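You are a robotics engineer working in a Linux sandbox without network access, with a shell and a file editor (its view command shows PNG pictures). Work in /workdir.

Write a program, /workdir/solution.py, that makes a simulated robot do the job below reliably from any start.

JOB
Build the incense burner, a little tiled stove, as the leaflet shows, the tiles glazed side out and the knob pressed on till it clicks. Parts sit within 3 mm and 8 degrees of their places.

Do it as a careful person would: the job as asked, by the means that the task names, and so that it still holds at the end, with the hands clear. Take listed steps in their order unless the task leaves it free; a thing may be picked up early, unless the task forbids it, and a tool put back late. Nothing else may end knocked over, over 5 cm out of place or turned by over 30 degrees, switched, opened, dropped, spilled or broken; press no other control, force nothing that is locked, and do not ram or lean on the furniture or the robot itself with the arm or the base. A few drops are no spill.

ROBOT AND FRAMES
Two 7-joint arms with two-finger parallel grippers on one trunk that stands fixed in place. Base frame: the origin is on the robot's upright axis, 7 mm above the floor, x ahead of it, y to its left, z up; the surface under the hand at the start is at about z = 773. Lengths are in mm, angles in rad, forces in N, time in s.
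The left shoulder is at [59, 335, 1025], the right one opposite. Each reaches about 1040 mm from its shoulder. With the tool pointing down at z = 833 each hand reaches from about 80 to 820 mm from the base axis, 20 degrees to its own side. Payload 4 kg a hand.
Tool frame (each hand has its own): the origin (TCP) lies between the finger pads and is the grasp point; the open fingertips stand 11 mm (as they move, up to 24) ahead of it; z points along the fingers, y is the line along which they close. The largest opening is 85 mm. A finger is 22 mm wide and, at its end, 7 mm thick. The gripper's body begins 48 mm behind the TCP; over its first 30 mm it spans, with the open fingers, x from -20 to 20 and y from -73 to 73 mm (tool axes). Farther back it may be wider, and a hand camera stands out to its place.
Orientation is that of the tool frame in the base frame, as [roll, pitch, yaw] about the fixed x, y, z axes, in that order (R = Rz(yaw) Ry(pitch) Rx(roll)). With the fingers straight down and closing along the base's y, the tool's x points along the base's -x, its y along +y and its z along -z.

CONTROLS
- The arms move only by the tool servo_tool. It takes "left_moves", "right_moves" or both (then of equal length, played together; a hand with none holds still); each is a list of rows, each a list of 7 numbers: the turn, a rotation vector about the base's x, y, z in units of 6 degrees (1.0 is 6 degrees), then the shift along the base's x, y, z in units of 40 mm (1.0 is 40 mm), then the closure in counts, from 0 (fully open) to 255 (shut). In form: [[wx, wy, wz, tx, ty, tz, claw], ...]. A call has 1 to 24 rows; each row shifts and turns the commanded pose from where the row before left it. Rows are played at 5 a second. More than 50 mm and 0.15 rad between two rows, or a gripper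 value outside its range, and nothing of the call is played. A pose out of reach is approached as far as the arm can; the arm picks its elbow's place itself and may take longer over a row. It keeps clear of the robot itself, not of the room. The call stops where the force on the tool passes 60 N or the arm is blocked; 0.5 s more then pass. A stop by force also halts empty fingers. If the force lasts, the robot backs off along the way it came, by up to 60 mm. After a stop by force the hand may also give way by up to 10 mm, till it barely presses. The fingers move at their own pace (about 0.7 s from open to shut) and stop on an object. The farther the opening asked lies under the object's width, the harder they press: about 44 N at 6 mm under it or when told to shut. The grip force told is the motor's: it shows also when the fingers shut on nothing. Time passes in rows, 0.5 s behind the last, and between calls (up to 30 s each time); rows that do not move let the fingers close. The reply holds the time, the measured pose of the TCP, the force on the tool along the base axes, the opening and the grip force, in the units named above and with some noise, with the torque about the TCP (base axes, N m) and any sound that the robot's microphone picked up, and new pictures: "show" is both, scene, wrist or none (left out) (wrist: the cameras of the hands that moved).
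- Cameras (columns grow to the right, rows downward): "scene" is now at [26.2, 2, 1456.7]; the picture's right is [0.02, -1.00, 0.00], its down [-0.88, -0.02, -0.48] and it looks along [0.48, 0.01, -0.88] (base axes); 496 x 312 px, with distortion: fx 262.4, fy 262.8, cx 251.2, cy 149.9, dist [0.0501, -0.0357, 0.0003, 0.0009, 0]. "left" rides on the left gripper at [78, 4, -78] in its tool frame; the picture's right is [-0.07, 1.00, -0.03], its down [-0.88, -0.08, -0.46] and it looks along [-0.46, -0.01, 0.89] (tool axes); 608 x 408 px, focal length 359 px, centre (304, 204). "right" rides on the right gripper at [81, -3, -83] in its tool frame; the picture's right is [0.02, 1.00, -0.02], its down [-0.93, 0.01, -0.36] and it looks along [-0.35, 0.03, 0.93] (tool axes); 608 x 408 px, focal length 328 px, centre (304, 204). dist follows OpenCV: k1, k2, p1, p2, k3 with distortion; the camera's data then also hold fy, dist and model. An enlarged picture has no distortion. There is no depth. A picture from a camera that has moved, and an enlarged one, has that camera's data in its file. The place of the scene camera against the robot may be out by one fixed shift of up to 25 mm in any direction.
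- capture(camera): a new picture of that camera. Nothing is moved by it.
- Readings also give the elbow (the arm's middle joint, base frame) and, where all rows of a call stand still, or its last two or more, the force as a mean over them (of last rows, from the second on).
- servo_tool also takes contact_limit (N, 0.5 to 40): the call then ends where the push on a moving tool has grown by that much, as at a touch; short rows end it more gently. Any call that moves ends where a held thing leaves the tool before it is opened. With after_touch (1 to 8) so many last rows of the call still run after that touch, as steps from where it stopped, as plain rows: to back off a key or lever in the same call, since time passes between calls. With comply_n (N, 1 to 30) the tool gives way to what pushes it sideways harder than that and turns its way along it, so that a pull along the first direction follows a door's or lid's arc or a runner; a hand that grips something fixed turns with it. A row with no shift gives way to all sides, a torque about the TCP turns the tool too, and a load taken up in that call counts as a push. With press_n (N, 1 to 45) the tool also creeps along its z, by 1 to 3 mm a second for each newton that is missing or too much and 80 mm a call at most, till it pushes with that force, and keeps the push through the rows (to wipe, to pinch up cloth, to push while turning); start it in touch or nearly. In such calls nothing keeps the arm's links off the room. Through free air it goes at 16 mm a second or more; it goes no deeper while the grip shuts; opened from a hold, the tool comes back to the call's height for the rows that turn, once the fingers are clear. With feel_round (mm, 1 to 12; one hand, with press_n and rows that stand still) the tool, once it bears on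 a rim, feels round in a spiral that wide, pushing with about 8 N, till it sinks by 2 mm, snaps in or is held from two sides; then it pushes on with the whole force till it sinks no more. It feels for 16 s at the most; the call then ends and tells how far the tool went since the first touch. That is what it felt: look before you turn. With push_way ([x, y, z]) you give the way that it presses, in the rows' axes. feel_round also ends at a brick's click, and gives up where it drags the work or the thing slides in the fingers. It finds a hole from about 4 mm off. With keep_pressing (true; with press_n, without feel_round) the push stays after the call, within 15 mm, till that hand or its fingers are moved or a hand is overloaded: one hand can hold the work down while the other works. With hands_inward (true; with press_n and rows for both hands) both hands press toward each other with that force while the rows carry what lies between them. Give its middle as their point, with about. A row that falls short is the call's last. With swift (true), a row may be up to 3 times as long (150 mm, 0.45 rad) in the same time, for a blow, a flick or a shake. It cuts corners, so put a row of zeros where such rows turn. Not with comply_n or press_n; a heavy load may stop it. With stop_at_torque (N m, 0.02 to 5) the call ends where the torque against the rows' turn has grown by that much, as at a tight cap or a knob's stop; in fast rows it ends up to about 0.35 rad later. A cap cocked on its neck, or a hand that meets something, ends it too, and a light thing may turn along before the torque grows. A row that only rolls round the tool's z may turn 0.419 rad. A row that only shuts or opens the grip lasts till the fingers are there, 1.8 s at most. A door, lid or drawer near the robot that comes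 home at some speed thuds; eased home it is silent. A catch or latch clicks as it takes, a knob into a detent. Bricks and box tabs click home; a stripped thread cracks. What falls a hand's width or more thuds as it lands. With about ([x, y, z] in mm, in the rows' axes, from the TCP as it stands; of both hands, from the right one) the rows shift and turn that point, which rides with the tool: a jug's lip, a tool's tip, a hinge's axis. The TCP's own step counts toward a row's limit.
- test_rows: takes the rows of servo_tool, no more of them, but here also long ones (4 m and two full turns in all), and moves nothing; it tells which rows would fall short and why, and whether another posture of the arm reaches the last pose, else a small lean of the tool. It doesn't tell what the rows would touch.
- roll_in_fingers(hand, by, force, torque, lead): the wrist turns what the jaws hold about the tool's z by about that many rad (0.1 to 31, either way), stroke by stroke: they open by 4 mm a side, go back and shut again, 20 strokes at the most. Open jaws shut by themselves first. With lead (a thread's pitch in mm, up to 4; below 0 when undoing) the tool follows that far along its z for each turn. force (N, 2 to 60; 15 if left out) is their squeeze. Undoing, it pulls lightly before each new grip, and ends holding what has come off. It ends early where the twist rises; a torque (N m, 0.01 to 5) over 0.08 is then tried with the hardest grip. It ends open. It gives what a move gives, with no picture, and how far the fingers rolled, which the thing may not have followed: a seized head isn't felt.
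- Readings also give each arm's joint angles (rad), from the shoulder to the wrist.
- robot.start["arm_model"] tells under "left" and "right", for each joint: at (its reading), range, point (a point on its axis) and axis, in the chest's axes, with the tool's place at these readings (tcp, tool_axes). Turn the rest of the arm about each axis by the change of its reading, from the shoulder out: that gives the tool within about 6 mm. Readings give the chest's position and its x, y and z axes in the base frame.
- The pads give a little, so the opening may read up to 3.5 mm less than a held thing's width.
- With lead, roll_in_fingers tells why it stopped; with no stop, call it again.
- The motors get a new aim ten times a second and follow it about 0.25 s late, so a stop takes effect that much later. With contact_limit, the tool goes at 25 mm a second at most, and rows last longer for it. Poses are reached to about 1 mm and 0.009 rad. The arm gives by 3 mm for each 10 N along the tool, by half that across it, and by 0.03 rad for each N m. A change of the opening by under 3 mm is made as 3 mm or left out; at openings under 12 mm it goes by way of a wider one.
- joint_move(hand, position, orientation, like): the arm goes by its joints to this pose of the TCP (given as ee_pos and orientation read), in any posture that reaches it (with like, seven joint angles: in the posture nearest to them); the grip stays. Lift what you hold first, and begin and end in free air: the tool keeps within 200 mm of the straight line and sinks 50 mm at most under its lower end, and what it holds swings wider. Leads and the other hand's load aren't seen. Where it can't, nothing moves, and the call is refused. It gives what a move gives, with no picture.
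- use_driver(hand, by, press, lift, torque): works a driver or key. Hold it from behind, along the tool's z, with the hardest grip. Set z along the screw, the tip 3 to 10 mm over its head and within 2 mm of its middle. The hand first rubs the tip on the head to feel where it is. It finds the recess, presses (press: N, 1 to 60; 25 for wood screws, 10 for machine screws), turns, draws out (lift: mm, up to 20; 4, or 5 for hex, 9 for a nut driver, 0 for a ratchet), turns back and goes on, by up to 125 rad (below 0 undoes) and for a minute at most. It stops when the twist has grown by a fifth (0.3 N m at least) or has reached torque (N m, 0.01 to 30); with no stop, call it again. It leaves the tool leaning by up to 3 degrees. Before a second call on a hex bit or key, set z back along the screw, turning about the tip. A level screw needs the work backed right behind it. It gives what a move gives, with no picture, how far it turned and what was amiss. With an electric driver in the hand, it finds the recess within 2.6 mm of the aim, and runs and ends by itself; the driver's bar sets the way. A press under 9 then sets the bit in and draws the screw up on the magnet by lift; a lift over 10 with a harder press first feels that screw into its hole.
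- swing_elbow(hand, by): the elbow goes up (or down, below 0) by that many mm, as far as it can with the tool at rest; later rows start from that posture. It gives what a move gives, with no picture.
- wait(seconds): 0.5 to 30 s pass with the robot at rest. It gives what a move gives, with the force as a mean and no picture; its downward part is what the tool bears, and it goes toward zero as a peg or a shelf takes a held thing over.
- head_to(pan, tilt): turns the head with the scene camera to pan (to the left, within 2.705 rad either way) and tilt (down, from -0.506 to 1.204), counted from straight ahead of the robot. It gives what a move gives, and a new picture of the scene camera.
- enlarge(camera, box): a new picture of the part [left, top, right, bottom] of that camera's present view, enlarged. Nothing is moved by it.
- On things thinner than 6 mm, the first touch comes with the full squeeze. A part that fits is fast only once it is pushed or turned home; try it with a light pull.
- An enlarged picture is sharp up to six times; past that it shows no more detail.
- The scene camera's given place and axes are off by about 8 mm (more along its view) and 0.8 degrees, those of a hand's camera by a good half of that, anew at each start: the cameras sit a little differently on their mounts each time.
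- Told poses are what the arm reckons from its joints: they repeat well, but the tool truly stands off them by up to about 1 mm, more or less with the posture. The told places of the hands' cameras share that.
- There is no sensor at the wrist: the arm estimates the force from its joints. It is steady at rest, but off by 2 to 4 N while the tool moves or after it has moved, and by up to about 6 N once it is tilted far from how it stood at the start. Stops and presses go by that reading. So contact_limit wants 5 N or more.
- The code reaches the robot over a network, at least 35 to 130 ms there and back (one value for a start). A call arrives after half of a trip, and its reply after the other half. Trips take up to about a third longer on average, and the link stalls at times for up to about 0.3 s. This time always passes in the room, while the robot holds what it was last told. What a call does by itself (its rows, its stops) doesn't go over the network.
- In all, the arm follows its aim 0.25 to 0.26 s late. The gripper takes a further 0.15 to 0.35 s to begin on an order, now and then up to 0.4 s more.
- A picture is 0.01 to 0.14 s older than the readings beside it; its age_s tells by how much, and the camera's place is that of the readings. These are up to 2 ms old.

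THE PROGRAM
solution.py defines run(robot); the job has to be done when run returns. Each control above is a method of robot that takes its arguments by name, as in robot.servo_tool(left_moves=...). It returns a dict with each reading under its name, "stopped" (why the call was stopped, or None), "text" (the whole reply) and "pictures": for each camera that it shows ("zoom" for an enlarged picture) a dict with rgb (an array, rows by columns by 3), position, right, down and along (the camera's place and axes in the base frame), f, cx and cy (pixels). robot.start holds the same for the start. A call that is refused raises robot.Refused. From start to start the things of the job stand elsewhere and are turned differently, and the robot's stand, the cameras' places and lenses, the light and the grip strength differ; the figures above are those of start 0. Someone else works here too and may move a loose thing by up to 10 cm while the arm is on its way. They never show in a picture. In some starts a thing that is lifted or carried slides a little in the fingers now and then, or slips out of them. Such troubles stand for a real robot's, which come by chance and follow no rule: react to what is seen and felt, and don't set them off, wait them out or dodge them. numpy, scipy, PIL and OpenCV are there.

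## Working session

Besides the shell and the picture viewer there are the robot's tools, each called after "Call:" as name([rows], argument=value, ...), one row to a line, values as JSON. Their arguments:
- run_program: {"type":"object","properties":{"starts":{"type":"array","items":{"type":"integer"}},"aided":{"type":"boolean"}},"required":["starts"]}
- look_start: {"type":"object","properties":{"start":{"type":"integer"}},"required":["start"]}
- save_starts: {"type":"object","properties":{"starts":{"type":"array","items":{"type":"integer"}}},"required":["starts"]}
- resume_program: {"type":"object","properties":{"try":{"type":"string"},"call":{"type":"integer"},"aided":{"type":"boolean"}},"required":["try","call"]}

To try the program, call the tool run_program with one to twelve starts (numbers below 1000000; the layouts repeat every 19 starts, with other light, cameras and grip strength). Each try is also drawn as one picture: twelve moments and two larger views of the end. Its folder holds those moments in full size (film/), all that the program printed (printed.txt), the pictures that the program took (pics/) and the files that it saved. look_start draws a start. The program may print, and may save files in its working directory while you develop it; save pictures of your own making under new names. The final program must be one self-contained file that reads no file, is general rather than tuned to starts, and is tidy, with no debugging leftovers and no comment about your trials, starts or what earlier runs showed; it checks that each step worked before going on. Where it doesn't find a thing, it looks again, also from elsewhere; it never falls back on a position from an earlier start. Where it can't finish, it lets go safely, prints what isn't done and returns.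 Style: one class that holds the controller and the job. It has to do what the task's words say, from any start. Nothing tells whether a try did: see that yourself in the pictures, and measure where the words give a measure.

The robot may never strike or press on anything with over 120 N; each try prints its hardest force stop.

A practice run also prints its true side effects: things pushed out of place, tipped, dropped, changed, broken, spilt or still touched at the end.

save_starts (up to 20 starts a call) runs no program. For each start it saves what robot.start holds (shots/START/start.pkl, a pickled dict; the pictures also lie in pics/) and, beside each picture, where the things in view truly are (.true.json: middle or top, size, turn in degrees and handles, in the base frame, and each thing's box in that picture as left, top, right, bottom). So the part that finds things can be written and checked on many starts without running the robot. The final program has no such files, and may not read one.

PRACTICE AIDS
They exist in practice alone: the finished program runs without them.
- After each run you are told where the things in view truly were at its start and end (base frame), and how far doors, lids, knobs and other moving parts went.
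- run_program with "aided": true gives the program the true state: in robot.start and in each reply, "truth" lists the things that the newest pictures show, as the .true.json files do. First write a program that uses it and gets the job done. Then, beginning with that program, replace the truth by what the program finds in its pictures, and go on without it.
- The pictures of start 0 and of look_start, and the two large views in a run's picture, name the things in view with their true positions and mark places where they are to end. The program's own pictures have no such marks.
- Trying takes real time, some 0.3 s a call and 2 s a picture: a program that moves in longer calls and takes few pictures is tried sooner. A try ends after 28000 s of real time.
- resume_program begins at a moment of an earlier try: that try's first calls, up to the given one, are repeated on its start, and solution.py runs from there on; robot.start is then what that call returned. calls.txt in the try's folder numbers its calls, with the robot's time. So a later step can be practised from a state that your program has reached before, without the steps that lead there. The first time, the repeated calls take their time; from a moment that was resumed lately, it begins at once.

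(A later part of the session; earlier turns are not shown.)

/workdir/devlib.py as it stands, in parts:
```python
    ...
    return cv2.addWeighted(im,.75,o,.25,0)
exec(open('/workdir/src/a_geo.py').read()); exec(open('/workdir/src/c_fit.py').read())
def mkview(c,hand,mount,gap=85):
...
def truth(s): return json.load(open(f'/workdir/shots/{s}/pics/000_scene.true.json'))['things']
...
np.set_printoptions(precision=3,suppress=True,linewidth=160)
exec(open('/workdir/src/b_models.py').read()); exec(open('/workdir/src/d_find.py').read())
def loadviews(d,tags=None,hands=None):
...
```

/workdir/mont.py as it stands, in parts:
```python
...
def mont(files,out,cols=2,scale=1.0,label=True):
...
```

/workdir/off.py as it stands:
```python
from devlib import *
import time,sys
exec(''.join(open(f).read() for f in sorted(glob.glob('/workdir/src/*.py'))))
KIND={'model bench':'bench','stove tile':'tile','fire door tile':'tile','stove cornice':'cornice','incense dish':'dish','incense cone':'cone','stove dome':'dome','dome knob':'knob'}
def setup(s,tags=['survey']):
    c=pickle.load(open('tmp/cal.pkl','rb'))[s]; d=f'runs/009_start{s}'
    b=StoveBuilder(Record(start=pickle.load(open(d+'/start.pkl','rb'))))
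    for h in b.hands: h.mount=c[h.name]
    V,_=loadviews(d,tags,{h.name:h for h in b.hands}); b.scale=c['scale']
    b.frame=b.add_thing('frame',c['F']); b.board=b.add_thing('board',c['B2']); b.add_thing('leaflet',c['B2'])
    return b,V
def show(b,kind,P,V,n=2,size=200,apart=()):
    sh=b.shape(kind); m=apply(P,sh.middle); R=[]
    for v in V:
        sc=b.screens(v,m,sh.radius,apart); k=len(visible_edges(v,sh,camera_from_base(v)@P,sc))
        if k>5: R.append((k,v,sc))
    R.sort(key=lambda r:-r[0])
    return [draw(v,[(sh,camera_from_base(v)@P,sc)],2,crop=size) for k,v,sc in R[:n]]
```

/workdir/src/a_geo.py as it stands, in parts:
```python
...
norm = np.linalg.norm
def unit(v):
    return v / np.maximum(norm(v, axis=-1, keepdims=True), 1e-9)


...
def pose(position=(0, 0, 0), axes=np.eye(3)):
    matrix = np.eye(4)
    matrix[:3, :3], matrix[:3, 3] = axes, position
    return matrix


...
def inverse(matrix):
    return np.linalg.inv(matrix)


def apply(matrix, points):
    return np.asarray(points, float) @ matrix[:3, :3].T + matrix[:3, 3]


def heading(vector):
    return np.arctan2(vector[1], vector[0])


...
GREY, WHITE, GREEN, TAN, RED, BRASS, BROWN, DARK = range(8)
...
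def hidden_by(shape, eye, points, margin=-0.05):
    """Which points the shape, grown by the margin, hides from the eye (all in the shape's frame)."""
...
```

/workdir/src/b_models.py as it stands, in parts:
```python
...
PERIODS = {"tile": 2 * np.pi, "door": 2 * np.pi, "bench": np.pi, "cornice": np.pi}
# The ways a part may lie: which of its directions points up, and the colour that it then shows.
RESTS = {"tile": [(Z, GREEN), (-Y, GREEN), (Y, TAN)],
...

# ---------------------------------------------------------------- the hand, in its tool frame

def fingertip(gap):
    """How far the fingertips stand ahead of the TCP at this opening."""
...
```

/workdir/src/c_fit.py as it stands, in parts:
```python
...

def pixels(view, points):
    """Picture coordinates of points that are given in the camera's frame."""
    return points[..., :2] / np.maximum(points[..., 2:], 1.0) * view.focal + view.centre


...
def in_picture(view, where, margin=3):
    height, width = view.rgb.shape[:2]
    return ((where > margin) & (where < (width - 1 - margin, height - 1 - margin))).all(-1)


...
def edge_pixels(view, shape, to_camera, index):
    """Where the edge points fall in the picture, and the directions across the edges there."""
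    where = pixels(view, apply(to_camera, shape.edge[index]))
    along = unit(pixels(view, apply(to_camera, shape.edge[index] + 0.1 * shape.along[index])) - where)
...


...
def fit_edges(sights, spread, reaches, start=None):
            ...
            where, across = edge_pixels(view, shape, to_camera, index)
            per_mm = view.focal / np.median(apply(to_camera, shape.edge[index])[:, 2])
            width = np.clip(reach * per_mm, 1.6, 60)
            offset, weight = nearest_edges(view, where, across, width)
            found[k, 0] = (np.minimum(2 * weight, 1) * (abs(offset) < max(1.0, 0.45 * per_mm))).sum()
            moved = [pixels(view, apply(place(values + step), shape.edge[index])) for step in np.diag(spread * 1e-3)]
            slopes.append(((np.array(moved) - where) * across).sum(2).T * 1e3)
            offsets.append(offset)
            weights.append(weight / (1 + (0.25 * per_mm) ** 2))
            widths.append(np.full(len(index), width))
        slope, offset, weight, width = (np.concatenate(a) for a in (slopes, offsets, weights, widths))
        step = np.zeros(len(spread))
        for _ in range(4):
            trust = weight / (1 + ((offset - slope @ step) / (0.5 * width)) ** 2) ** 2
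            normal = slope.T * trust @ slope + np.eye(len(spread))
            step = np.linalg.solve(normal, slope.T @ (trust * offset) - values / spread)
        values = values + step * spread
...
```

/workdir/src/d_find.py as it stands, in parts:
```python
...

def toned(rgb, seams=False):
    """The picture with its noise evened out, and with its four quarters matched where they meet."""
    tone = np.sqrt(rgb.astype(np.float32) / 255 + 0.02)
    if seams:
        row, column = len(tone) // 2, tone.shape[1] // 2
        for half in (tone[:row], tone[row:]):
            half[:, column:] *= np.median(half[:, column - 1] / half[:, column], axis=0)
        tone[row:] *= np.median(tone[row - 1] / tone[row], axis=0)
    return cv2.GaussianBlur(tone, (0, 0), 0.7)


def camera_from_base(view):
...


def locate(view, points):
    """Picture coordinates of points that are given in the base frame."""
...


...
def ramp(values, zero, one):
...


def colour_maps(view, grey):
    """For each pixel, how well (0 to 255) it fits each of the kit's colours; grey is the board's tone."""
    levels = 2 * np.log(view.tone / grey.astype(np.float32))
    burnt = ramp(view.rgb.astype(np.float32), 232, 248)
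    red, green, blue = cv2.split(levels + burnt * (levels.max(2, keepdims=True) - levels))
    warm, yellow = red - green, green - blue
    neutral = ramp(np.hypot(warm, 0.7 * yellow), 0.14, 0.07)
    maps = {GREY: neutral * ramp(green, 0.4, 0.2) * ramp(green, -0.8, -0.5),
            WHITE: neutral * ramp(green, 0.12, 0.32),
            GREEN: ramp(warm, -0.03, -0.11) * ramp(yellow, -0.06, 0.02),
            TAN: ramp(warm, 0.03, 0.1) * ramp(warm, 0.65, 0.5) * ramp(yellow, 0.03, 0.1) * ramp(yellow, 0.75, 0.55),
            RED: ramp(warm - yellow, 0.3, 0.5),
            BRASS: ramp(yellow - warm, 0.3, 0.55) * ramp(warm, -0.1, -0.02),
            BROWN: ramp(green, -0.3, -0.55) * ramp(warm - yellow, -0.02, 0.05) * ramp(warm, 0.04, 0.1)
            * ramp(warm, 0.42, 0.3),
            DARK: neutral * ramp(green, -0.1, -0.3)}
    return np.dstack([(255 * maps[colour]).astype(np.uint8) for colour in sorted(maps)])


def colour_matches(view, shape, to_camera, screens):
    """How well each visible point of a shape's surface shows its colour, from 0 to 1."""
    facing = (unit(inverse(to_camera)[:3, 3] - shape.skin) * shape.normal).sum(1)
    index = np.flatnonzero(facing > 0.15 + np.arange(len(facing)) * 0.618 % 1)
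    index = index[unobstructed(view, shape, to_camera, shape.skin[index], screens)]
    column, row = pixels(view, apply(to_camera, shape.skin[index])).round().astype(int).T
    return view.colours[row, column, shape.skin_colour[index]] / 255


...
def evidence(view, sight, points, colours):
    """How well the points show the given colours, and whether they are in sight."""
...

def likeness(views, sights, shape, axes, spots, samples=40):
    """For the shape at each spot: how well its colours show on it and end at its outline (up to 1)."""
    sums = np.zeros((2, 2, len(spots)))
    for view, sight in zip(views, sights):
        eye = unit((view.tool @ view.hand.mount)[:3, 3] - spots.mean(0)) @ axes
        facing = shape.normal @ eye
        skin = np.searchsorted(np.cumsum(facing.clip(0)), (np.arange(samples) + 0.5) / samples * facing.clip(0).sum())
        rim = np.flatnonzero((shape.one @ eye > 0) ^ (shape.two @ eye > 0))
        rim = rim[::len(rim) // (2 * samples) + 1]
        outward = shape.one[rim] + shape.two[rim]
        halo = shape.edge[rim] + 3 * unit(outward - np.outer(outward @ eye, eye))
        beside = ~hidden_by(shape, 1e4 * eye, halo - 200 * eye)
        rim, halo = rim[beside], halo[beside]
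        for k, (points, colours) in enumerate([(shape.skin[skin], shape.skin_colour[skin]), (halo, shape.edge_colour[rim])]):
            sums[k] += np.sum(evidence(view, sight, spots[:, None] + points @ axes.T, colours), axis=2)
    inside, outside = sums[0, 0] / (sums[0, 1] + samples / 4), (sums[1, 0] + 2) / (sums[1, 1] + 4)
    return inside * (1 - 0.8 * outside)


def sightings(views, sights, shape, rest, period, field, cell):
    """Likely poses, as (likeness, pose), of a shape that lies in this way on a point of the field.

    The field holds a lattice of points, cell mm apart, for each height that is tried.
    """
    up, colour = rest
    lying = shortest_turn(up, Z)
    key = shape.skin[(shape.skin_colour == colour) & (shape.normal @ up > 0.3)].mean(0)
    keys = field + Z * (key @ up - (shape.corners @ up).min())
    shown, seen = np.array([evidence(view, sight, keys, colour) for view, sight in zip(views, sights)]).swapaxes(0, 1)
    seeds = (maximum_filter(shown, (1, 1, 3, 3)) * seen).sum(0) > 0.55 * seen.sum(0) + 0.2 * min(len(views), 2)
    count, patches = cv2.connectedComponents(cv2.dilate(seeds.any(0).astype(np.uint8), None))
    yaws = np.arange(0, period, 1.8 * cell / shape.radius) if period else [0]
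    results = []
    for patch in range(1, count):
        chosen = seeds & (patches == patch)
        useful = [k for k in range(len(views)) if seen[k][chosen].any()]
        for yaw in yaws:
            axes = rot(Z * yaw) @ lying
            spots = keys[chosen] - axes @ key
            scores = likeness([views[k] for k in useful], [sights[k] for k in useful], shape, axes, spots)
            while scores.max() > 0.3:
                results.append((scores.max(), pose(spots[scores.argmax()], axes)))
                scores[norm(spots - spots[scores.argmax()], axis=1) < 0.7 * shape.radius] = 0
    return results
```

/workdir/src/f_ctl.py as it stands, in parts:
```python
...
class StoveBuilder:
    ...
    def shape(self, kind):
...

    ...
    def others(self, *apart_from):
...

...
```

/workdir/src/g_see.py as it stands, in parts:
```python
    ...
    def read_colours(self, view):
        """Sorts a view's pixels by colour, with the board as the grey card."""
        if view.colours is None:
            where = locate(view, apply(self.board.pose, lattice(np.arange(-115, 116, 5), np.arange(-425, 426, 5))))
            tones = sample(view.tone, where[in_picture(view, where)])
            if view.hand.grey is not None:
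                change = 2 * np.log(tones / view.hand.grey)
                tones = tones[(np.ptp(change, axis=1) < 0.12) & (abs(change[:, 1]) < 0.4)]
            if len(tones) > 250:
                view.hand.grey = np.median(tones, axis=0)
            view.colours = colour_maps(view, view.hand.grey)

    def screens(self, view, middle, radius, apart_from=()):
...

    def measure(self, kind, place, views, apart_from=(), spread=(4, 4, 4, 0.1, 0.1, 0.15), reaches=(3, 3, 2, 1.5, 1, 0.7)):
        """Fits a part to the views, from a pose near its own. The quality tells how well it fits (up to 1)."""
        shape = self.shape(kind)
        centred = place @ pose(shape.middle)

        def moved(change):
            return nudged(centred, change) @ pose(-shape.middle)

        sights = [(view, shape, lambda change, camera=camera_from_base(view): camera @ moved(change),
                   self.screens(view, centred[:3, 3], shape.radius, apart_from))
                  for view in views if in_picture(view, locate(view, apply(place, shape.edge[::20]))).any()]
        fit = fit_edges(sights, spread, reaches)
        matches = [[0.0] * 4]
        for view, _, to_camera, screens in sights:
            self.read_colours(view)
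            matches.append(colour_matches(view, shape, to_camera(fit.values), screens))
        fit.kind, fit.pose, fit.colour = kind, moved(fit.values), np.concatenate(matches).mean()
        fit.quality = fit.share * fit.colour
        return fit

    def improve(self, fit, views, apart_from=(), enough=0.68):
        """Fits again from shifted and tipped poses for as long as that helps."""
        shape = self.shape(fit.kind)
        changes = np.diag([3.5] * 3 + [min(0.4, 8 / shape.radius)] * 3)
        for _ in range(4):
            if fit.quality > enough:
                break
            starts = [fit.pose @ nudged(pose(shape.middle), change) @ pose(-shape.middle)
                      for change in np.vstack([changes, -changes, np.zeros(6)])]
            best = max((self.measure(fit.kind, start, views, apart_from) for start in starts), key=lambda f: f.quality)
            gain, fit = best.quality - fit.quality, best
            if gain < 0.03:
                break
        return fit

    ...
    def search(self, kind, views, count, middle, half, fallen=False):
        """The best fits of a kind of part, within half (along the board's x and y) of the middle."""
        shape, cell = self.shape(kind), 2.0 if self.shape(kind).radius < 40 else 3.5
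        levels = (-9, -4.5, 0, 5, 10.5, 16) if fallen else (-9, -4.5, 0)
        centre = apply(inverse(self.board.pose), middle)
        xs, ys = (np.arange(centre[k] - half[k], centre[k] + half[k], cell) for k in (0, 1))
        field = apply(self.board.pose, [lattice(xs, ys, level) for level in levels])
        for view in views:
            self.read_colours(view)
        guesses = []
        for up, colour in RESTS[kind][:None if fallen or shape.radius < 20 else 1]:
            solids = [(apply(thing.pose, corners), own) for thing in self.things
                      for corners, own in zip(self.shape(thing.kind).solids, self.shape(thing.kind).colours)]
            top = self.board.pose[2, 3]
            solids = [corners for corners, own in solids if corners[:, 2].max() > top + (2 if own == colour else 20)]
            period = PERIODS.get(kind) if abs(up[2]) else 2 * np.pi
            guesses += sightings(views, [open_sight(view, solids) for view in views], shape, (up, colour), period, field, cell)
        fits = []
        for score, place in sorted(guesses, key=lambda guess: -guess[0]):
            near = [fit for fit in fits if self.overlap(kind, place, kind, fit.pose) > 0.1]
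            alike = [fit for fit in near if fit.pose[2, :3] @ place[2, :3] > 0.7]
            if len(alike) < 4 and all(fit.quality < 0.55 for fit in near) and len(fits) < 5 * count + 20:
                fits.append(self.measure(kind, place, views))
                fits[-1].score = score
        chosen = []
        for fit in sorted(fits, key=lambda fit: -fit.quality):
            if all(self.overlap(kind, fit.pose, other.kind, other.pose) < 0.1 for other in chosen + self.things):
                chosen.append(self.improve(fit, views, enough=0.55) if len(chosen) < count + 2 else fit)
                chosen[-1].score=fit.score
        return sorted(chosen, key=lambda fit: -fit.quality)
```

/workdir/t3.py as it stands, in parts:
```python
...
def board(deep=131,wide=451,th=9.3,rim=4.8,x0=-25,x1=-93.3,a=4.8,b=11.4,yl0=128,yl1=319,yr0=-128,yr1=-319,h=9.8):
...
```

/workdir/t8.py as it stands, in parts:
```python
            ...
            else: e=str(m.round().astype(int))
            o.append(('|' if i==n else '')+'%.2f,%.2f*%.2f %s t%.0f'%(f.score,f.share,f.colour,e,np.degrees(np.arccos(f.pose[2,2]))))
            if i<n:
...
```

View /workdir/tmp/a.png

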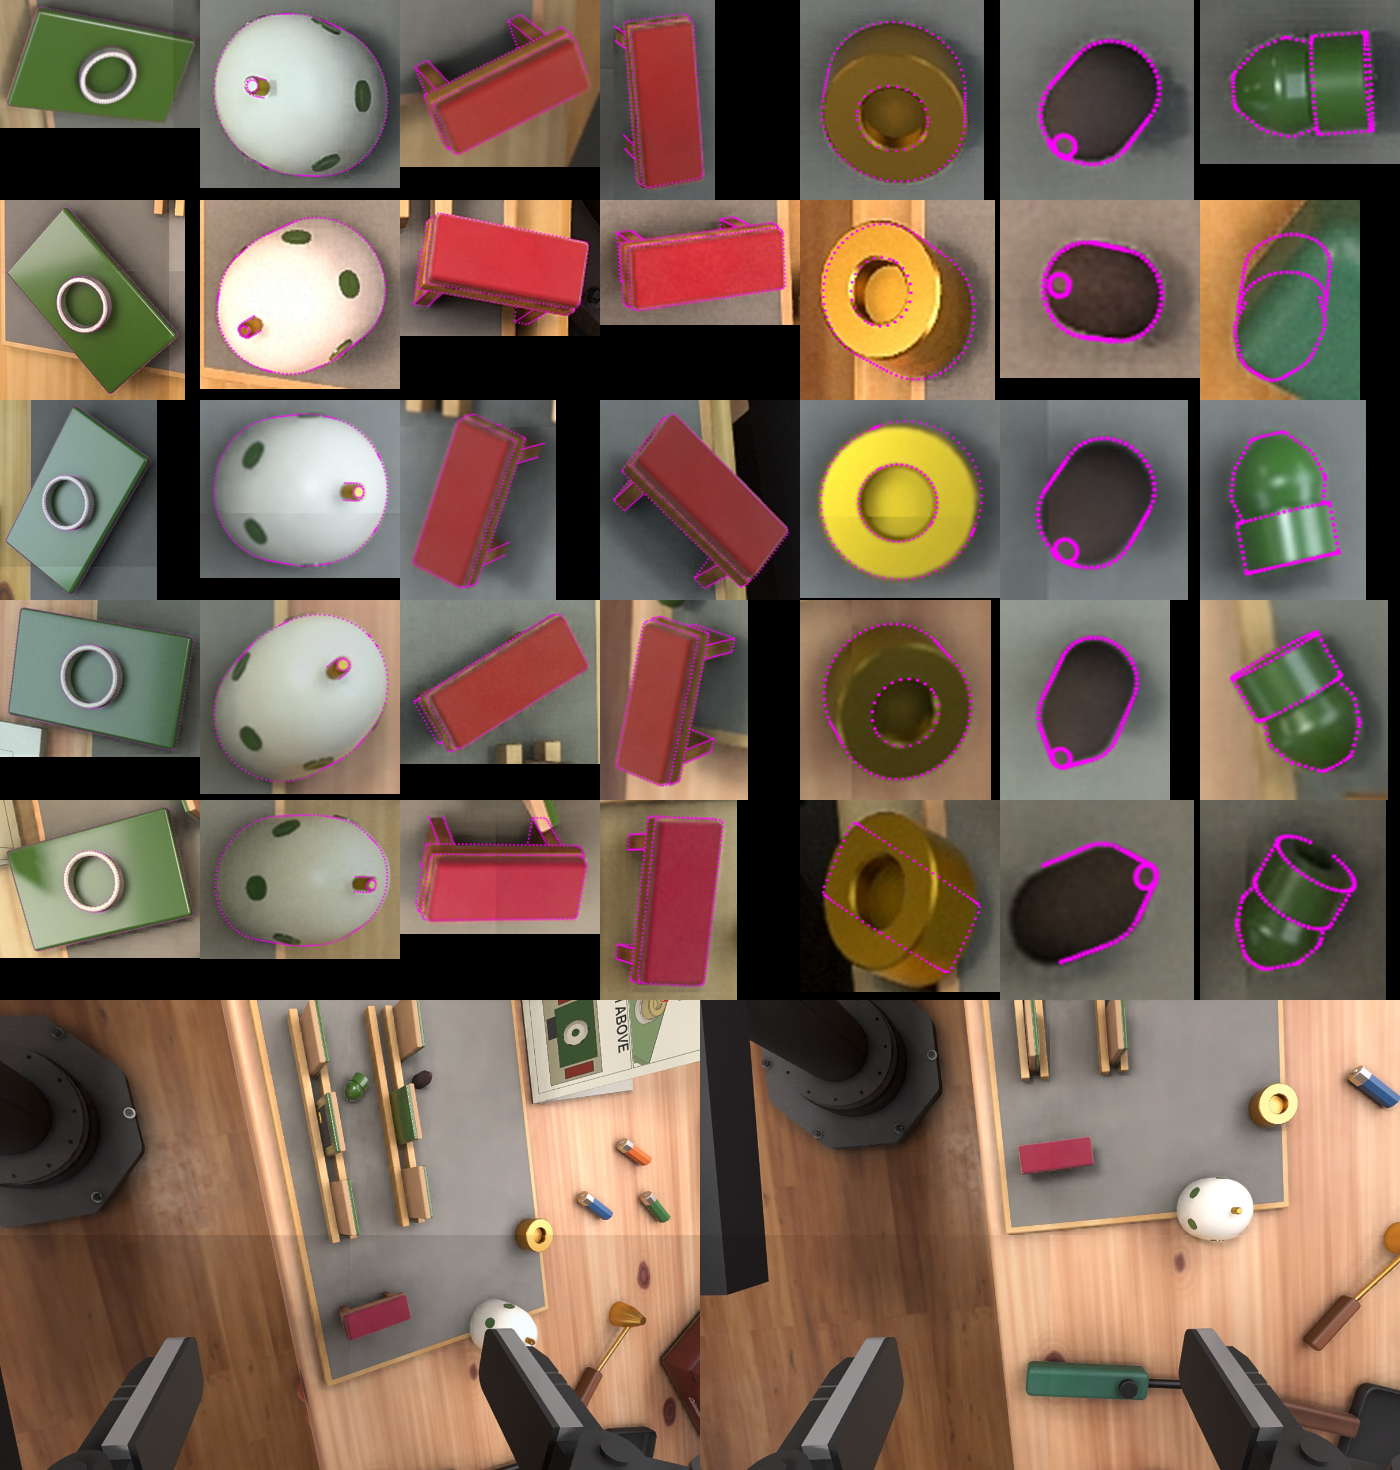

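```bash
cd /workdir && python3 - <<'EOF'
s=open('/workdir/src/d_find.py').read()
s=s.replace("BRASS: ramp(yellow - warm, 0.3, 0.55)","BRASS: ramp(yellow - warm + 0.3 * ramp(green, 0.3, 0.55), 0.3, 0.55)")
s=s.replace('''def colour_matches(''','''def edge_maps(view, reach):
    """For each pixel and each of WAYS directions, how clear (0 to 255) an edge lies within reach pixels."""
    right, down = cv2.Sobel(view.tone, -1, 1, 0, scale=0.25), cv2.Sobel(view.tone, -1, 0, 1, scale=0.25)
    rr, rd, dd = (np.einsum("ijk,ijk->ij", a, b) for a, b in ((right, right), (right, down), (down, down)))
    slope, way = np.sqrt(rr + dd), np.arctan2(2 * rd, rr - dd)
    clarity = 255 * slope ** 2 / (slope ** 2 + 0.05 ** 2)
    disc = cv2.getStructuringElement(cv2.MORPH_ELLIPSE, (2 * reach + 1,) * 2)
    return np.dstack([cv2.dilate((clarity * ramp(np.cos(way - 2 * np.pi * k / WAYS), 0.6, 0.88)).astype(np.uint8), disc)
                      for k in range(WAYS)])


def colour_matches(''')
i=s.index("def likeness("); j=s.index("def sightings(")
s=s[:i]+'''def likeness(views, sights, shape, axes, spots, samples=36):
    """For the shape at each spot: how well its colours and its outline show (up to 1)."""
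    sums = np.zeros((2, 2, len(spots)))
    for view, sight in zip(views, sights):
        to_camera = camera_from_base(view) @ pose(spots.mean(0), axes)
        eye = unit(inverse(to_camera)[:3, 3] - shape.middle)
        facing = np.cumsum((shape.normal @ eye).clip(0))
        skin = np.searchsorted(facing, (np.arange(samples) + 0.5) / samples * facing[-1])
        rim = np.flatnonzero((shape.one @ eye > 0) ^ (shape.two @ eye > 0))
        rim = rim[::len(rim) // (2 * samples) + 1]
        rim = rim[~hidden_by(shape, 1e3 * eye, shape.edge[rim])]
        ways = np.round(heading(edge_pixels(view, shape, to_camera, rim)[1].T) / np.pi * WAYS).astype(int) % WAYS
        for k, (points, marks) in enumerate([(shape.skin[skin], shape.skin_colour[skin]), (shape.edge[rim], ways - WAYS)]):
            sums[k] += np.sum(evidence(view, sight, spots[:, None] + points @ axes.T, marks), axis=2)
    colour, outline = sums[:, 0] / (sums[:, 1] + samples / 4)
    return np.sqrt(colour) * outline


'''+s[j:]
s=s.replace('''    seeds = (maximum_filter(shown, (1, 1, 3, 3)) * seen).sum(0) > 0.55 * seen.sum(0) + 0.2 * min(len(views), 2)
''','''    support = ((maximum_filter(shown, (1, 1, 3, 3)) * seen).sum(0) - 0.25 * min(len(views), 2)) / (seen.sum(0) + 0.01)
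    seeds = support > max(0.45, np.sort(support, axis=None)[-40000:][0])
''')
s=s.replace("def toned(","WAYS = 8\n\n\ndef toned(")
open('/workdir/src/d_find.py','w').write(s)
s=open('/workdir/src/g_see.py').read()
s=s.replace("            view.colours = colour_maps(view, view.hand.grey)\n","""            height = (view.tool @ view.hand.mount)[2, 3] - self.board.pose[2, 3]
            view.colours = np.dstack([colour_maps(view, view.hand.grey), edge_maps(view, round(view.focal / height))])
""")
s=s.replace("fit.quality = fit.share * fit.colour","fit.quality = fit.share * fit.count / (fit.count + 15) * fit.colour ** 0.4")
s=s.replace("fit.quality < 0.55 for","fit.quality < 0.6 for").replace("enough=0.55","enough=0.6")
s=s.replace("fallen or shape.radius < 20","fallen or shape.radius < 15")
open('/workdir/src/g_see.py','w').write(s)
s=open('t8.py').read()
s=s.replace("'%.2f,%.2f*%.2f %s t%.0f'%(f.score,f.share,f.colour,","'%.2f,q%.2f %s t%.0f'%(f.score,f.quality,")
open('t8.py','w').write(s)
EOF
export OMP_NUM_THREADS=1 OPENBLAS_NUM_THREADS=1; python3 t8.py 0 1 2 3 > tmp/o1 & python3 t8.py 4 5 6 7 8 > tmp/o2; wait; cat tmp/o1 tmp/o2 | sed -E 's/(tile [0-9.]+s) ([^;]*;){10}/\1 ../' | sort -k2,2 -s
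```

```text
0 bench 1.5s 0.64,q0.73 d1.3/-0 t2; 0.68,q0.69 d1.2/-0 t1
1 bench 1.7s 0.68,q0.65 d1.2/-0 t1; 0.62,q0.61 d1.8/0 t2; |0.30,q0.40 d387.0/-1 t16
2 bench 1.8s 0.63,q0.63 d1.8/0 t1; 0.66,q0.61 d1.6/-0 t2
3 bench 1.6s 0.67,q0.72 d1.6/-0 t1; 0.67,q0.61 d3.3/1 t3
4 bench 2.2s 0.63,q0.64 d1.4/-0 t8; 0.68,q0.62 d1.5/-0 t5
5 bench 1.6s 0.60,q0.78 d1.3/0 t11; 0.74,q0.62 d1.0/0 t0
6 bench 1.7s 0.62,q0.78 d2.0/-1 t2; 0.64,q0.67 d0.6/0 t2
7 bench 1.1s 0.60,q0.79 d1.8/0 t5; 0.68,q0.72 d0.7/-0 t0
8 bench 1.6s 0.69,q0.64 d1.3/0 t1; 0.65,q0.60 d1.5/-1 t1
0 cone 2.9s 0.75,q0.76 [ 488 -148  793] t1; |0.35,q0.37 [685 393 776] t95
1 cone 2.0s 0.78,q0.72 [ 569 -126  806] t1; |0.31,q0.33 [675 468 786] t97
2 cone 5.1s 0.77,q0.87 [317  17 791] t0; |0.32,q0.38 [ 610 -475  775] t103
3 cone 5.9s 0.77,q0.90 [ 344 -192  802] t0
4 cone 4.3s 0.70,q0.71 [ 438 -248  805] t1; |0.30,q0.38 [602 577 784] t101
5 cone 2.7s 0.76,q0.79 [472 -43 795] t1; |0.35,q0.37 [352 -36 774] t57
6 cone 6.0s 0.73,q0.78 d0.5/-0 t0; |0.31,q0.29 d284.6/-0 t85
7 cone 7.2s 0.77,q0.81 [ 484 -221  797] t1; |0.30,q0.40 [ 631 -385  793] t90
8 cone 9.6s 0.76,q0.73 d1.8/0 t1; |0.31,q0.40 d641.4/-0 t64
0 cornice 6.1s 0.71,q0.78 d1.6/-0 t1
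1 cornice 5.5s 0.77,q0.79 d1.7/0 t1
2 cornice 6.8s 0.73,q0.77 d0.2/1 t0
3 cornice 6.5s 0.80,q0.69 d1.7/1 t1
4 cornice 6.1s 0.69,q0.71 d1.1/-0 t0
5 cornice 6.3s 0.73,q0.86 d1.5/-0 t0
6 cornice 6.3s 0.77,q0.76 d1.7/1 t1
7 cornice 5.6s 0.76,q0.88 d1.0/0 t0
8 cornice 5.6s 0.71,q0.80 d0.2/0 t0
0 dish 0.3s 0.77,q0.81 [583 162 791] t1
1 dish 0.3s 
2 dish 0.3s 0.73,q0.66 [ 303 -145  788] t1
3 dish 0.3s 0.80,q0.74 [ 445 -184  798] t1
4 dish 0.6s 0.75,q0.57 [ 538 -132  801] t2
5 dish 0.7s 0.75,q0.67 [397  42 792] t2; |0.48,q0.44 [ 667 -429  779] t16
6 dish 0.6s 0.79,q0.73 d1.1/-0 t2
7 dish 0.3s 0.77,q0.84 [ 489 -305  784] t1
8 dish 0.3s 
0 dome 0.9s 0.57,q0.60 [ 556 -191  810] t0; |0.32,q0.31 [740 316 814] t11
1 dome 0.4s 0.65,q0.68 [ 637 -376  821] t1
2 dome 0.2s 0.57,q0.68 [ 584 -353  808] t0
3 dome 0.4s 0.63,q0.72 [ 524 -278  818] t0
4 dome 0.5s 0.66,q0.71 [404  75 821] t0
5 dome 0.4s 0.73,q0.81 [ 418 -344  812] t0
6 dome 0.2s 0.61,q0.74 [ 422 -291  809] t0
7 dome 0.4s 0.60,q0.70 [ 625 -212  813] t0
8 dome 0.7s 0.49,q0.50 [ 510 -182  822] t0
0 knob 0.6s 0.75,q0.73 [ 528 -414  790] t88
1 knob 0.5s 0.71,q0.66 [ 502 -133  801] t89
2 knob 1.6s 0.69,q0.66 [ 623 -273  778] t89; |0.38,q0.45 [ 450 -543  787] t82
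3 knob 1.9s 0.72,q0.69 [ 483 -335  798] t91; |0.34,q0.34 [ 482 -471  801] t101
4 knob 1.7s 0.61,q0.69 [499  15 801] t87; |0.36,q0.36 [ 464 -404  798] t2
5 knob 2.4s 0.67,q0.59 [ 625 -378  784] t88; |0.40,q0.38 [ 382 -477  789] t11
6 knob 0.7s 0.60,q0.63 [ 439 -217  788] t88
7 knob 0.9s 0.68,q0.74 [ 381 -216  793] t89; |0.31,q0.34 [ 488 -404  784] t90
8 knob 2.6s 0.57,q0.58 [ 328 -130  801] t91; |0.35,q0.41 [ 490 -408  800] t3
0 tile 6.9s .. 0.60,q0.59 d1.2/-0 t2; 0.58,q0.53 d2.2/-1 t3; |0.40,q0.33 d6.0/180 t4
1 tile 4.6s .. 0.63,q0.62 d1.3/0 t1; 0.65,q0.61 d1.6/-1 t2
2 tile 8.1s .. 0.58,q0.53 d2.4/-4 t6; 0.54,q0.49 d4.5/1 t2; |0.34,q0.35 d22.0/-179 t2
3 tile 6.6s .. 0.66,q0.65 d1.1/-0 t1; 0.55,q0.60 d1.9/1 t1; |0.43,q0.43 d23.0/180 t7
4 tile 8.3s .. 0.58,q0.58 d1.8/-0 t0; 0.51,q0.55 d1.7/0 t0; |0.36,q0.36 d23.1/177 t11
5 tile 6.5s .. 0.61,q0.69 d1.5/1 t1; 0.60,q0.66 d0.9/-0 t1; |0.35,q0.34 d197.3/-11 t4
6 tile 6.3s .. 0.52,q0.56 d1.7/-0 t2
7 tile 7.0s .. 0.59,q0.60 d0.5/-1 t1; 0.60,q0.58 d0.6/1 t1; |0.35,q0.33 d16.3/174 t12
8 tile 7.4s .. 0.55,q0.55 d1.6/0 t1; 0.33,q0.36 d99.1/-6 t21
```

```bash
cd /workdir && cat > t11.py <<'EOF'
from off import *
PAL=np.array([[110,110,110],[255,255,255],[0,200,0],[90,150,210],[0,0,255],[0,255,255],[255,0,255],[120,0,0]],float)
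ims=[]
def crops(b,V,c):
    for v in V:
        b.read_colours(v); w=locate(v,c).round().astype(int)
        if in_picture(v,w,10):
            sl=np.s_[max(w[1]-60,0):w[1]+60,max(w[0]-45,0):w[0]+45]; print(v.rgb[w[1],w[0]],(v.hand.grey**2*255).round(),end=';')
            ims.append(cv2.resize(np.hstack([v.rgb[sl][:,:,::-1],np.clip(v.colours[sl][...,:8]/255.@PAL,0,255).astype('u1')]),None,fx=2,fy=2))
    print()
b,V=setup(1); crops(b,V,np.array([689,-274,809.]))
for s in (6,8):
    b,V=setup(s); R=b.search('tile',V,12,b.board.pose[:3,3],(170,450))
    print([tuple(apply(inverse(b.board.pose),f.pose[:3,3]).round().astype(int).tolist()) for f in R])
    for t in truth(s):
        if 'tile' in t['name'] and min(norm(f.pose[:2,3]-t['centre'][:2]) for f in R)>4: print(t['centre']); crops(b,V,np.add(t['centre'],(2,0,20)))
mont(ims,'tmp/a.png',4)
EOF
python3 t11.py
```

```text
[148 142 142] [154. 145. 139.];[251 250 157] [163. 156. 151.];[215 153  68] [150. 143. 136.];[255 251 178] [155. 148. 142.];
[(-25, 295, 1), (-77, 280, 1), (-25, -295, 0), (-47, 220, 0), (-95, -227, 0), (-94, 159, 0), (-95, 227, 1), (-25, 160, 1), (-75, -279, -3), (-45, -217, 0), (-27, -159, 1)]
[273.0, -123.0, 801.0]
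[126 159 130] [137. 144. 146.];[101 140  96] [137. 144. 146.];[118 164 115] [137. 144. 146.];[125 166 124] [137. 144. 146.];
[(-109, 284, 1), (-89, 215, 1), (-24, -280, -1), (-1, 145, 1), (-89, 151, 1), (-43, 218, 1), (-3, 275, 1), (-23, -215, -1), (-91, -279, 0), (-90, -215, 0), (-90, -151, -2), (-123, 286, -2)]
[353.0, -10.0, 814.0]
[106 128  81] [138. 136. 123.];[ 90 112  66] [138. 136. 123.];
```

View /workdir/tmp/a.png

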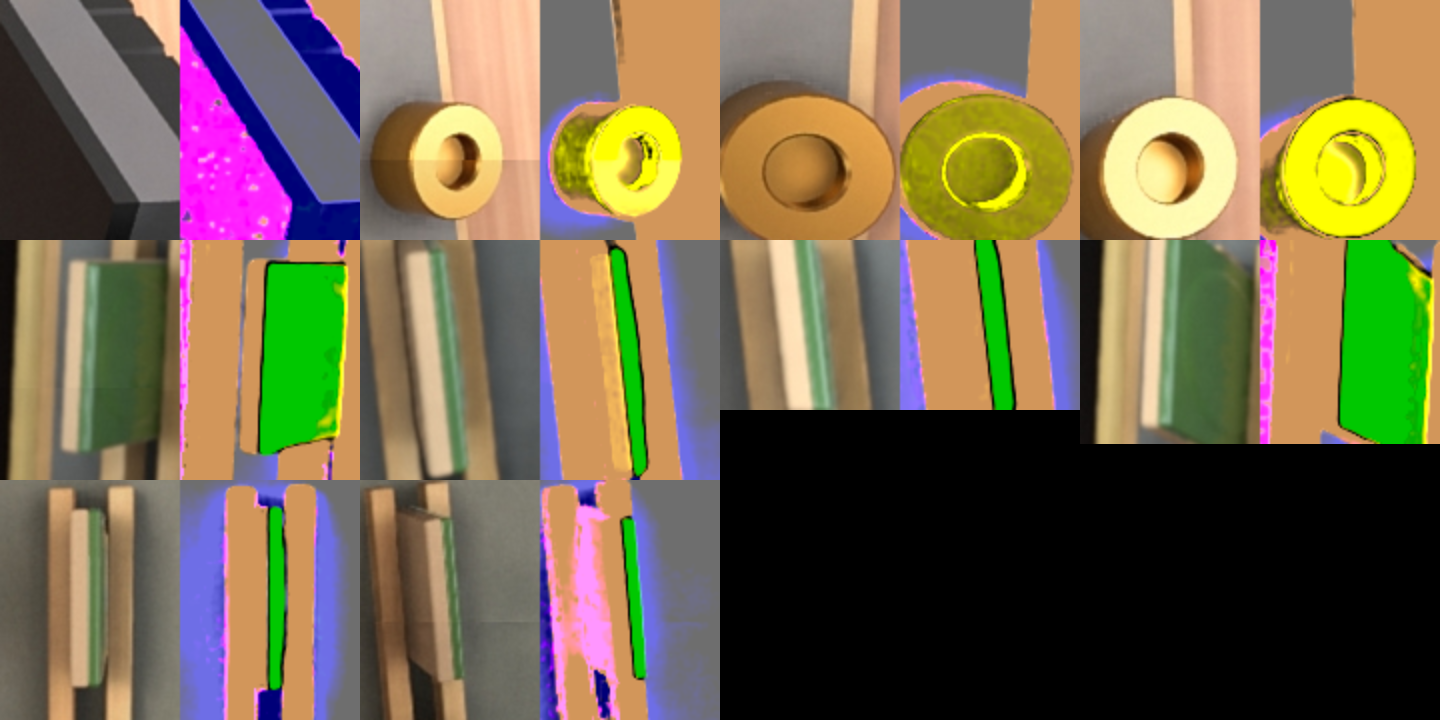

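```bash
cd /workdir && sed -i 's/BRASS: ramp(yellow - warm + 0.3 \* ramp(green, 0.3, 0.55), 0.3, 0.55)/BRASS: ramp(yellow - 0.5 * warm + 0.3 * ramp(green, 0.3, 0.55), 0.35, 0.55)/' src/d_find.py && cat > t12.py <<'EOF'
from off import *
import off
for s,c in ((6,(273,-123)),(8,(353,-10)),(2,(309,233))):
    b,V=setup(s); G=[]; so=off.sightings
    def sg(*a): r=so(*a); G.extend(r); return r
    off.sightings=sg; M=[]; mo=b.measure
    def me(*a,**k): f=mo(*a,**k); M.append((a[1],f)); return f
    b.measure=me
    R=b.search('tile',V,12,b.board.pose[:3,3],(170,450)); off.sightings=so
    d=lambda P:(P[:3,3].round(1).tolist(),round(np.degrees(heading(P[:3,0]))))
    print(s,len(G),len(M)); 
    for sc,P in sorted([g for g in G if norm(g[1][:2,3]-c)<25],key=lambda g:-g[0])[:4]: print('  g',sc.round(2),d(P))
    for P,f in [m for m in M if norm(m[0][:2,3]-c)<25][:5]: print('  m',d(P),d(f.pose),f.quality.round(2))
EOF
python3 t12.py
```

```text
6 160 72
  g 0.61 ([271.0, -122.9, 780.0], 87)
  g 0.59 ([273.0, -122.8, 780.0], 81)
  g 0.49 ([269.0, -123.0, 775.5], 94)
  g 0.47 ([269.1, -123.2, 775.5], 101)
  m ([271.0, -122.9, 780.0], 87) ([271.5, -125.0, 777.8], 89) 0.61
  m ([280.1, -115.7, 780.0], -98) ([279.9, -115.8, 777.6], -95) 0.35
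  m ([279.4, -123.4, 780.0], -91) ([279.6, -125.3, 778.6], -93) 0.39
  m ([277.5, -145.3, 780.0], -91) ([277.5, -142.5, 781.0], -93) 0.27
  m ([267.2, -145.2, 775.5], 101) ([266.3, -140.1, 773.8], 97) 0.25
8 267 150
  g 0.63 ([352.8, -9.0, 794.4], 92)
  g 0.6 ([352.8, -9.3, 794.4], 100)
  g 0.53 ([353.0, -10.8, 789.9], 85)
  g 0.47 ([350.8, -9.7, 794.4], 107)
  m ([352.8, -9.0, 794.4], 92) ([353.9, -11.4, 786.9], 94) 0.54
  m ([352.8, -9.3, 794.4], 100) ([351.8, -10.5, 792.6], 99) 0.55
  m ([353.0, -10.8, 789.9], 85) ([350.9, -14.1, 792.5], 86) 0.39
  m ([350.8, -9.7, 794.4], 107) ([352.1, -8.5, 790.4], 106) 0.36
  m ([359.0, -9.5, 794.4], -83) ([358.0, -8.5, 792.1], -83) 0.3
2 245 115
  g 0.61 ([307.9, 233.5, 778.5], 95)
  g 0.55 ([306.0, 233.1, 778.5], 101)
  g 0.53 ([305.9, 233.6, 778.5], 88)
  g 0.47 ([314.3, 234.0, 778.5], -89)
  m ([307.9, 233.5, 778.5], 95) ([308.0, 232.7, 779.7], 96) 0.72
  m ([317.8, 216.5, 778.5], -83) ([317.7, 217.3, 781.1], -84) 0.32
  m ([316.2, 212.0, 769.5], -89) ([315.2, 215.1, 770.9], -92) 0.25
  m ([315.9, 238.4, 778.5], -83) ([315.8, 237.5, 781.9], -85) 0.34
  m ([314.2, 211.6, 778.5], -96) ([314.6, 213.0, 780.9], -95) 0.32
```

```bash
cd /workdir && python3 - <<'EOF'
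s=open('/workdir/src/c_fit.py').read()
s=s.replace("weights.append(weight / (1 + (0.25 * per_mm) ** 2))","weights.append(0.1 * weight / (1 + (0.25 * per_mm) ** 2))")
open('/workdir/src/c_fit.py','w').write(s)
s=open('/workdir/src/g_see.py').read()
s=s.replace("spread=(4, 4, 4, 0.1, 0.1, 0.15), reaches=(3, 3, 2, 1.5, 1, 0.7)","spread=LOOSE, reaches=(2.5, 2, 1.5, 1, 1, 0.7)")
s=s.replace("                fits.append(self.measure(kind, place, views))\n","""                place = self.measure(kind, place, views, spread=LEVEL, reaches=(2, 2, 1.5, 1)).pose
                fits.append(self.measure(kind, place, views, reaches=(1.2, 1, 0.7, 0.7)))
""")
s=s.replace("for other in chosen + self.things","for other in chosen + self.others(self.board)")
s=s.replace("for up, colour in RESTS[kind][:None if fallen or shape.radius < 15 else 1]:","for up, colour in RESTS[kind] + FALLS[kind] * fallen:")
s=s.replace("if abs(up[2]) else","if abs(up[2]) == 1 else")
s=s.replace("if len(alike) < 4 and all(","if len(alike) < 3 and all(")
open('/workdir/src/g_see.py','w').write(s)
s=open('/workdir/src/c_fit.py').read()
s=s.replace("def pixels(","""# How freely a fit may shift (mm) and turn (rad) a part: at will, or only across a level top.
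LOOSE, LEVEL = (3, 3, 2, 0.08, 0.08, 0.15), (3, 3, 0.1, 0.005, 0.005, 0.15)


def pixels(""")
open('/workdir/src/c_fit.py','w').write(s)
s=open('/workdir/src/b_models.py').read()
i=s.index("# The ways a part may lie"); j=s.index("\n\n# ---------------------------------------------------------------- the hand")
s=s[:i]+'''# How a part may stand, and how it may lie after a fall: its upward direction and the colour it shows.
RESTS = {"tile": [(Z, GREEN)], "door": [(Z, GREEN)], "cornice": [(Z, GREEN)],
         "bench": [(Z, RED), (unit(Z + 0.2 * Y), RED)], "dish": [(Z, BRASS), (unit(Z + 0.5 * X), BRASS)],
         "cone": [(Z, BROWN), (X, BROWN)], "dome": [(Z, WHITE), (unit(Z + 0.25 * X), WHITE)],
         "knob": [(X, GREEN), (Z, GREEN)]}
FALLS = {"tile": [(-Y, GREEN), (Y, TAN), (X, GREEN)], "door": [(-Y, DARK), (Y, TAN), (X, GREEN), (-X, GREEN)],
         "cornice": [(unit(Z + 0.2 * X), GREEN), (unit(Z + 0.3 * Y), GREEN)],
         "bench": [(X, RED), (Y, RED), (-Z, TAN)], "dish": [(X, BRASS), (-Z, BRASS)],
         "cone": [], "dome": [(X, WHITE), (unit(X - Z), WHITE)], "knob": []}
'''+s[j:]
open('/workdir/src/b_models.py','w').write(s)
EOF
export OMP_NUM_THREADS=1 OPENBLAS_NUM_THREADS=1; python3 t8.py 0 1 2 3 > tmp/o1 & python3 t8.py 4 5 6 7 8 > tmp/o2; wait; cat tmp/o1 tmp/o2 | sed -E 's/(tile [0-9.]+s) ([^;]*;){10}/\1 ../' | sort -k2,2 -s | grep -E "tile|dish|bench|knob"; grep -h tile tmp/o1 tmp/o2 | cut -d'|' -f1 | grep -oE "d[0-9.]+/" | tr -d 'd/' | sort -n | tail -8 | xargs
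```

```text
0 bench 4.0s 0.64,q0.71 d1.0/-0 t2; 0.68,q0.66 d1.1/-0 t1
1 bench 4.2s 0.60,q0.65 d1.6/0 t2; 0.68,q0.63 d1.2/-0 t1; |0.39,q0.45 d380.4/6 t25
2 bench 5.5s 0.63,q0.63 d1.8/0 t1; 0.56,q0.62 d1.6/-0 t2
3 bench 4.0s 0.67,q0.74 d1.2/-0 t1; 0.67,q0.67 d1.8/1 t1
4 bench 5.6s 0.68,q0.62 d1.3/-0 t4; 0.63,q0.60 d1.9/-0 t2
5 bench 4.5s 0.70,q0.78 d1.3/0 t11; 0.74,q0.63 d1.0/0 t0
6 bench 4.7s 0.62,q0.74 d1.7/-0 t2; 0.64,q0.68 d0.7/0 t2
7 bench 3.2s 0.68,q0.72 d0.7/-0 t0; 0.60,q0.66 d1.9/-0 t9
8 bench 4.3s 0.69,q0.65 d0.9/-0 t1; 0.65,q0.64 d1.1/-1 t2
0 dish 2.5s 0.77,q0.83 [583 162 790] t1; |0.31,q0.24 [ 702 -485  794] t26
1 dish 1.6s 0.72,q0.65 [ 689 -286  801] t1
2 dish 2.2s 0.74,q0.68 [ 303 -145  788] t1
3 dish 3.1s 0.80,q0.75 [ 445 -184  798] t1; |0.32,q0.26 [ 638 -388  800] t56
4 dish 1.8s 0.76,q0.57 [ 538 -132  800] t2
5 dish 4.8s 0.77,q0.65 [397  42 792] t1; |0.49,q0.42 [ 666 -430  780] t23
6 dish 21.4s 0.80,q0.73 d1.0/0 t1; |0.31,q0.26 d375.9/-0 t50
7 dish 2.1s 0.78,q0.82 [ 489 -305  784] t1; |0.32,q0.25 [ 495 -297  800] t8
8 dish 2.0s 0.86,q0.73 d1.4/0 t28; |0.39,q0.30 d395.7/-0 t28
0 knob 0.5s 0.75,q0.73 [ 528 -414  790] t89
1 knob 0.5s 0.71,q0.66 [ 502 -133  801] t89
2 knob 1.8s 0.69,q0.67 [ 623 -273  778] t90; |0.47,q0.42 [ 450 -542  789] t90
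3 knob 2.0s 0.72,q0.71 [ 483 -335  798] t90; |0.32,q0.36 [ 402 -418  796] t1
4 knob 1.4s 0.61,q0.65 [499  15 800] t89; |0.40,q0.30 [ 472 -386  791] t90
5 knob 1.9s 0.67,q0.60 [ 624 -377  786] t90; |0.39,q0.33 [ 398 -468  782] t90
6 knob 0.6s 0.60,q0.67 [ 439 -217  788] t90
7 knob 0.9s 0.68,q0.74 [ 381 -216  793] t89; |0.30,q0.24 [ 487 -401  788] t90
8 knob 2.6s 0.57,q0.58 [ 328 -130  801] t90; |0.35,q0.38 [ 490 -408  800] t1
0 tile 6.1s .. 0.60,q0.60 d0.5/0 t0; 0.66,q0.60 d1.7/0 t1; |0.31,q0.31 d10.8/176 t2
1 tile 5.3s .. 0.60,q0.62 d1.4/-0 t1; 0.63,q0.62 d1.3/0 t0; |0.33,q0.32 d21.3/168 t6
2 tile 7.5s .. 0.53,q0.61 d0.7/-0 t1; 0.54,q0.61 d0.6/0 t1; |0.48,q0.47 d8.0/-180 t2
3 tile 6.1s .. 0.62,q0.62 d1.1/0 t1; 0.64,q0.60 d1.9/1 t1; |0.50,q0.49 d8.1/-180 t4
4 tile 7.3s .. 0.51,q0.56 d2.5/-0 t2; 0.52,q0.55 d1.6/0 t0; |0.40,q0.39 d25.3/-164 t14
5 tile 6.7s .. 0.60,q0.66 d0.5/-0 t1; 0.59,q0.65 d1.4/-1 t1; |0.49,q0.48 d6.8/-180 t1
6 tile 7.2s .. 0.55,q0.60 d1.2/-0 t1; 0.65,q0.59 d53.7/-11 t1; |0.44,q0.46 d43.2/-180 t1
7 tile 6.3s .. 0.59,q0.61 d0.2/-0 t0; 0.62,q0.60 d0.8/1 t1; |0.46,q0.49 d19.4/180 t1
8 tile 6.9s .. 0.62,q0.55 d1.1/0 t2; 0.60,q0.52 d1.0/-1 t1; |0.53,q0.47 d6.9/-180 t0
2.0 2.2 2.5 2.5 45.6 50.6 53.7 92.9
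```

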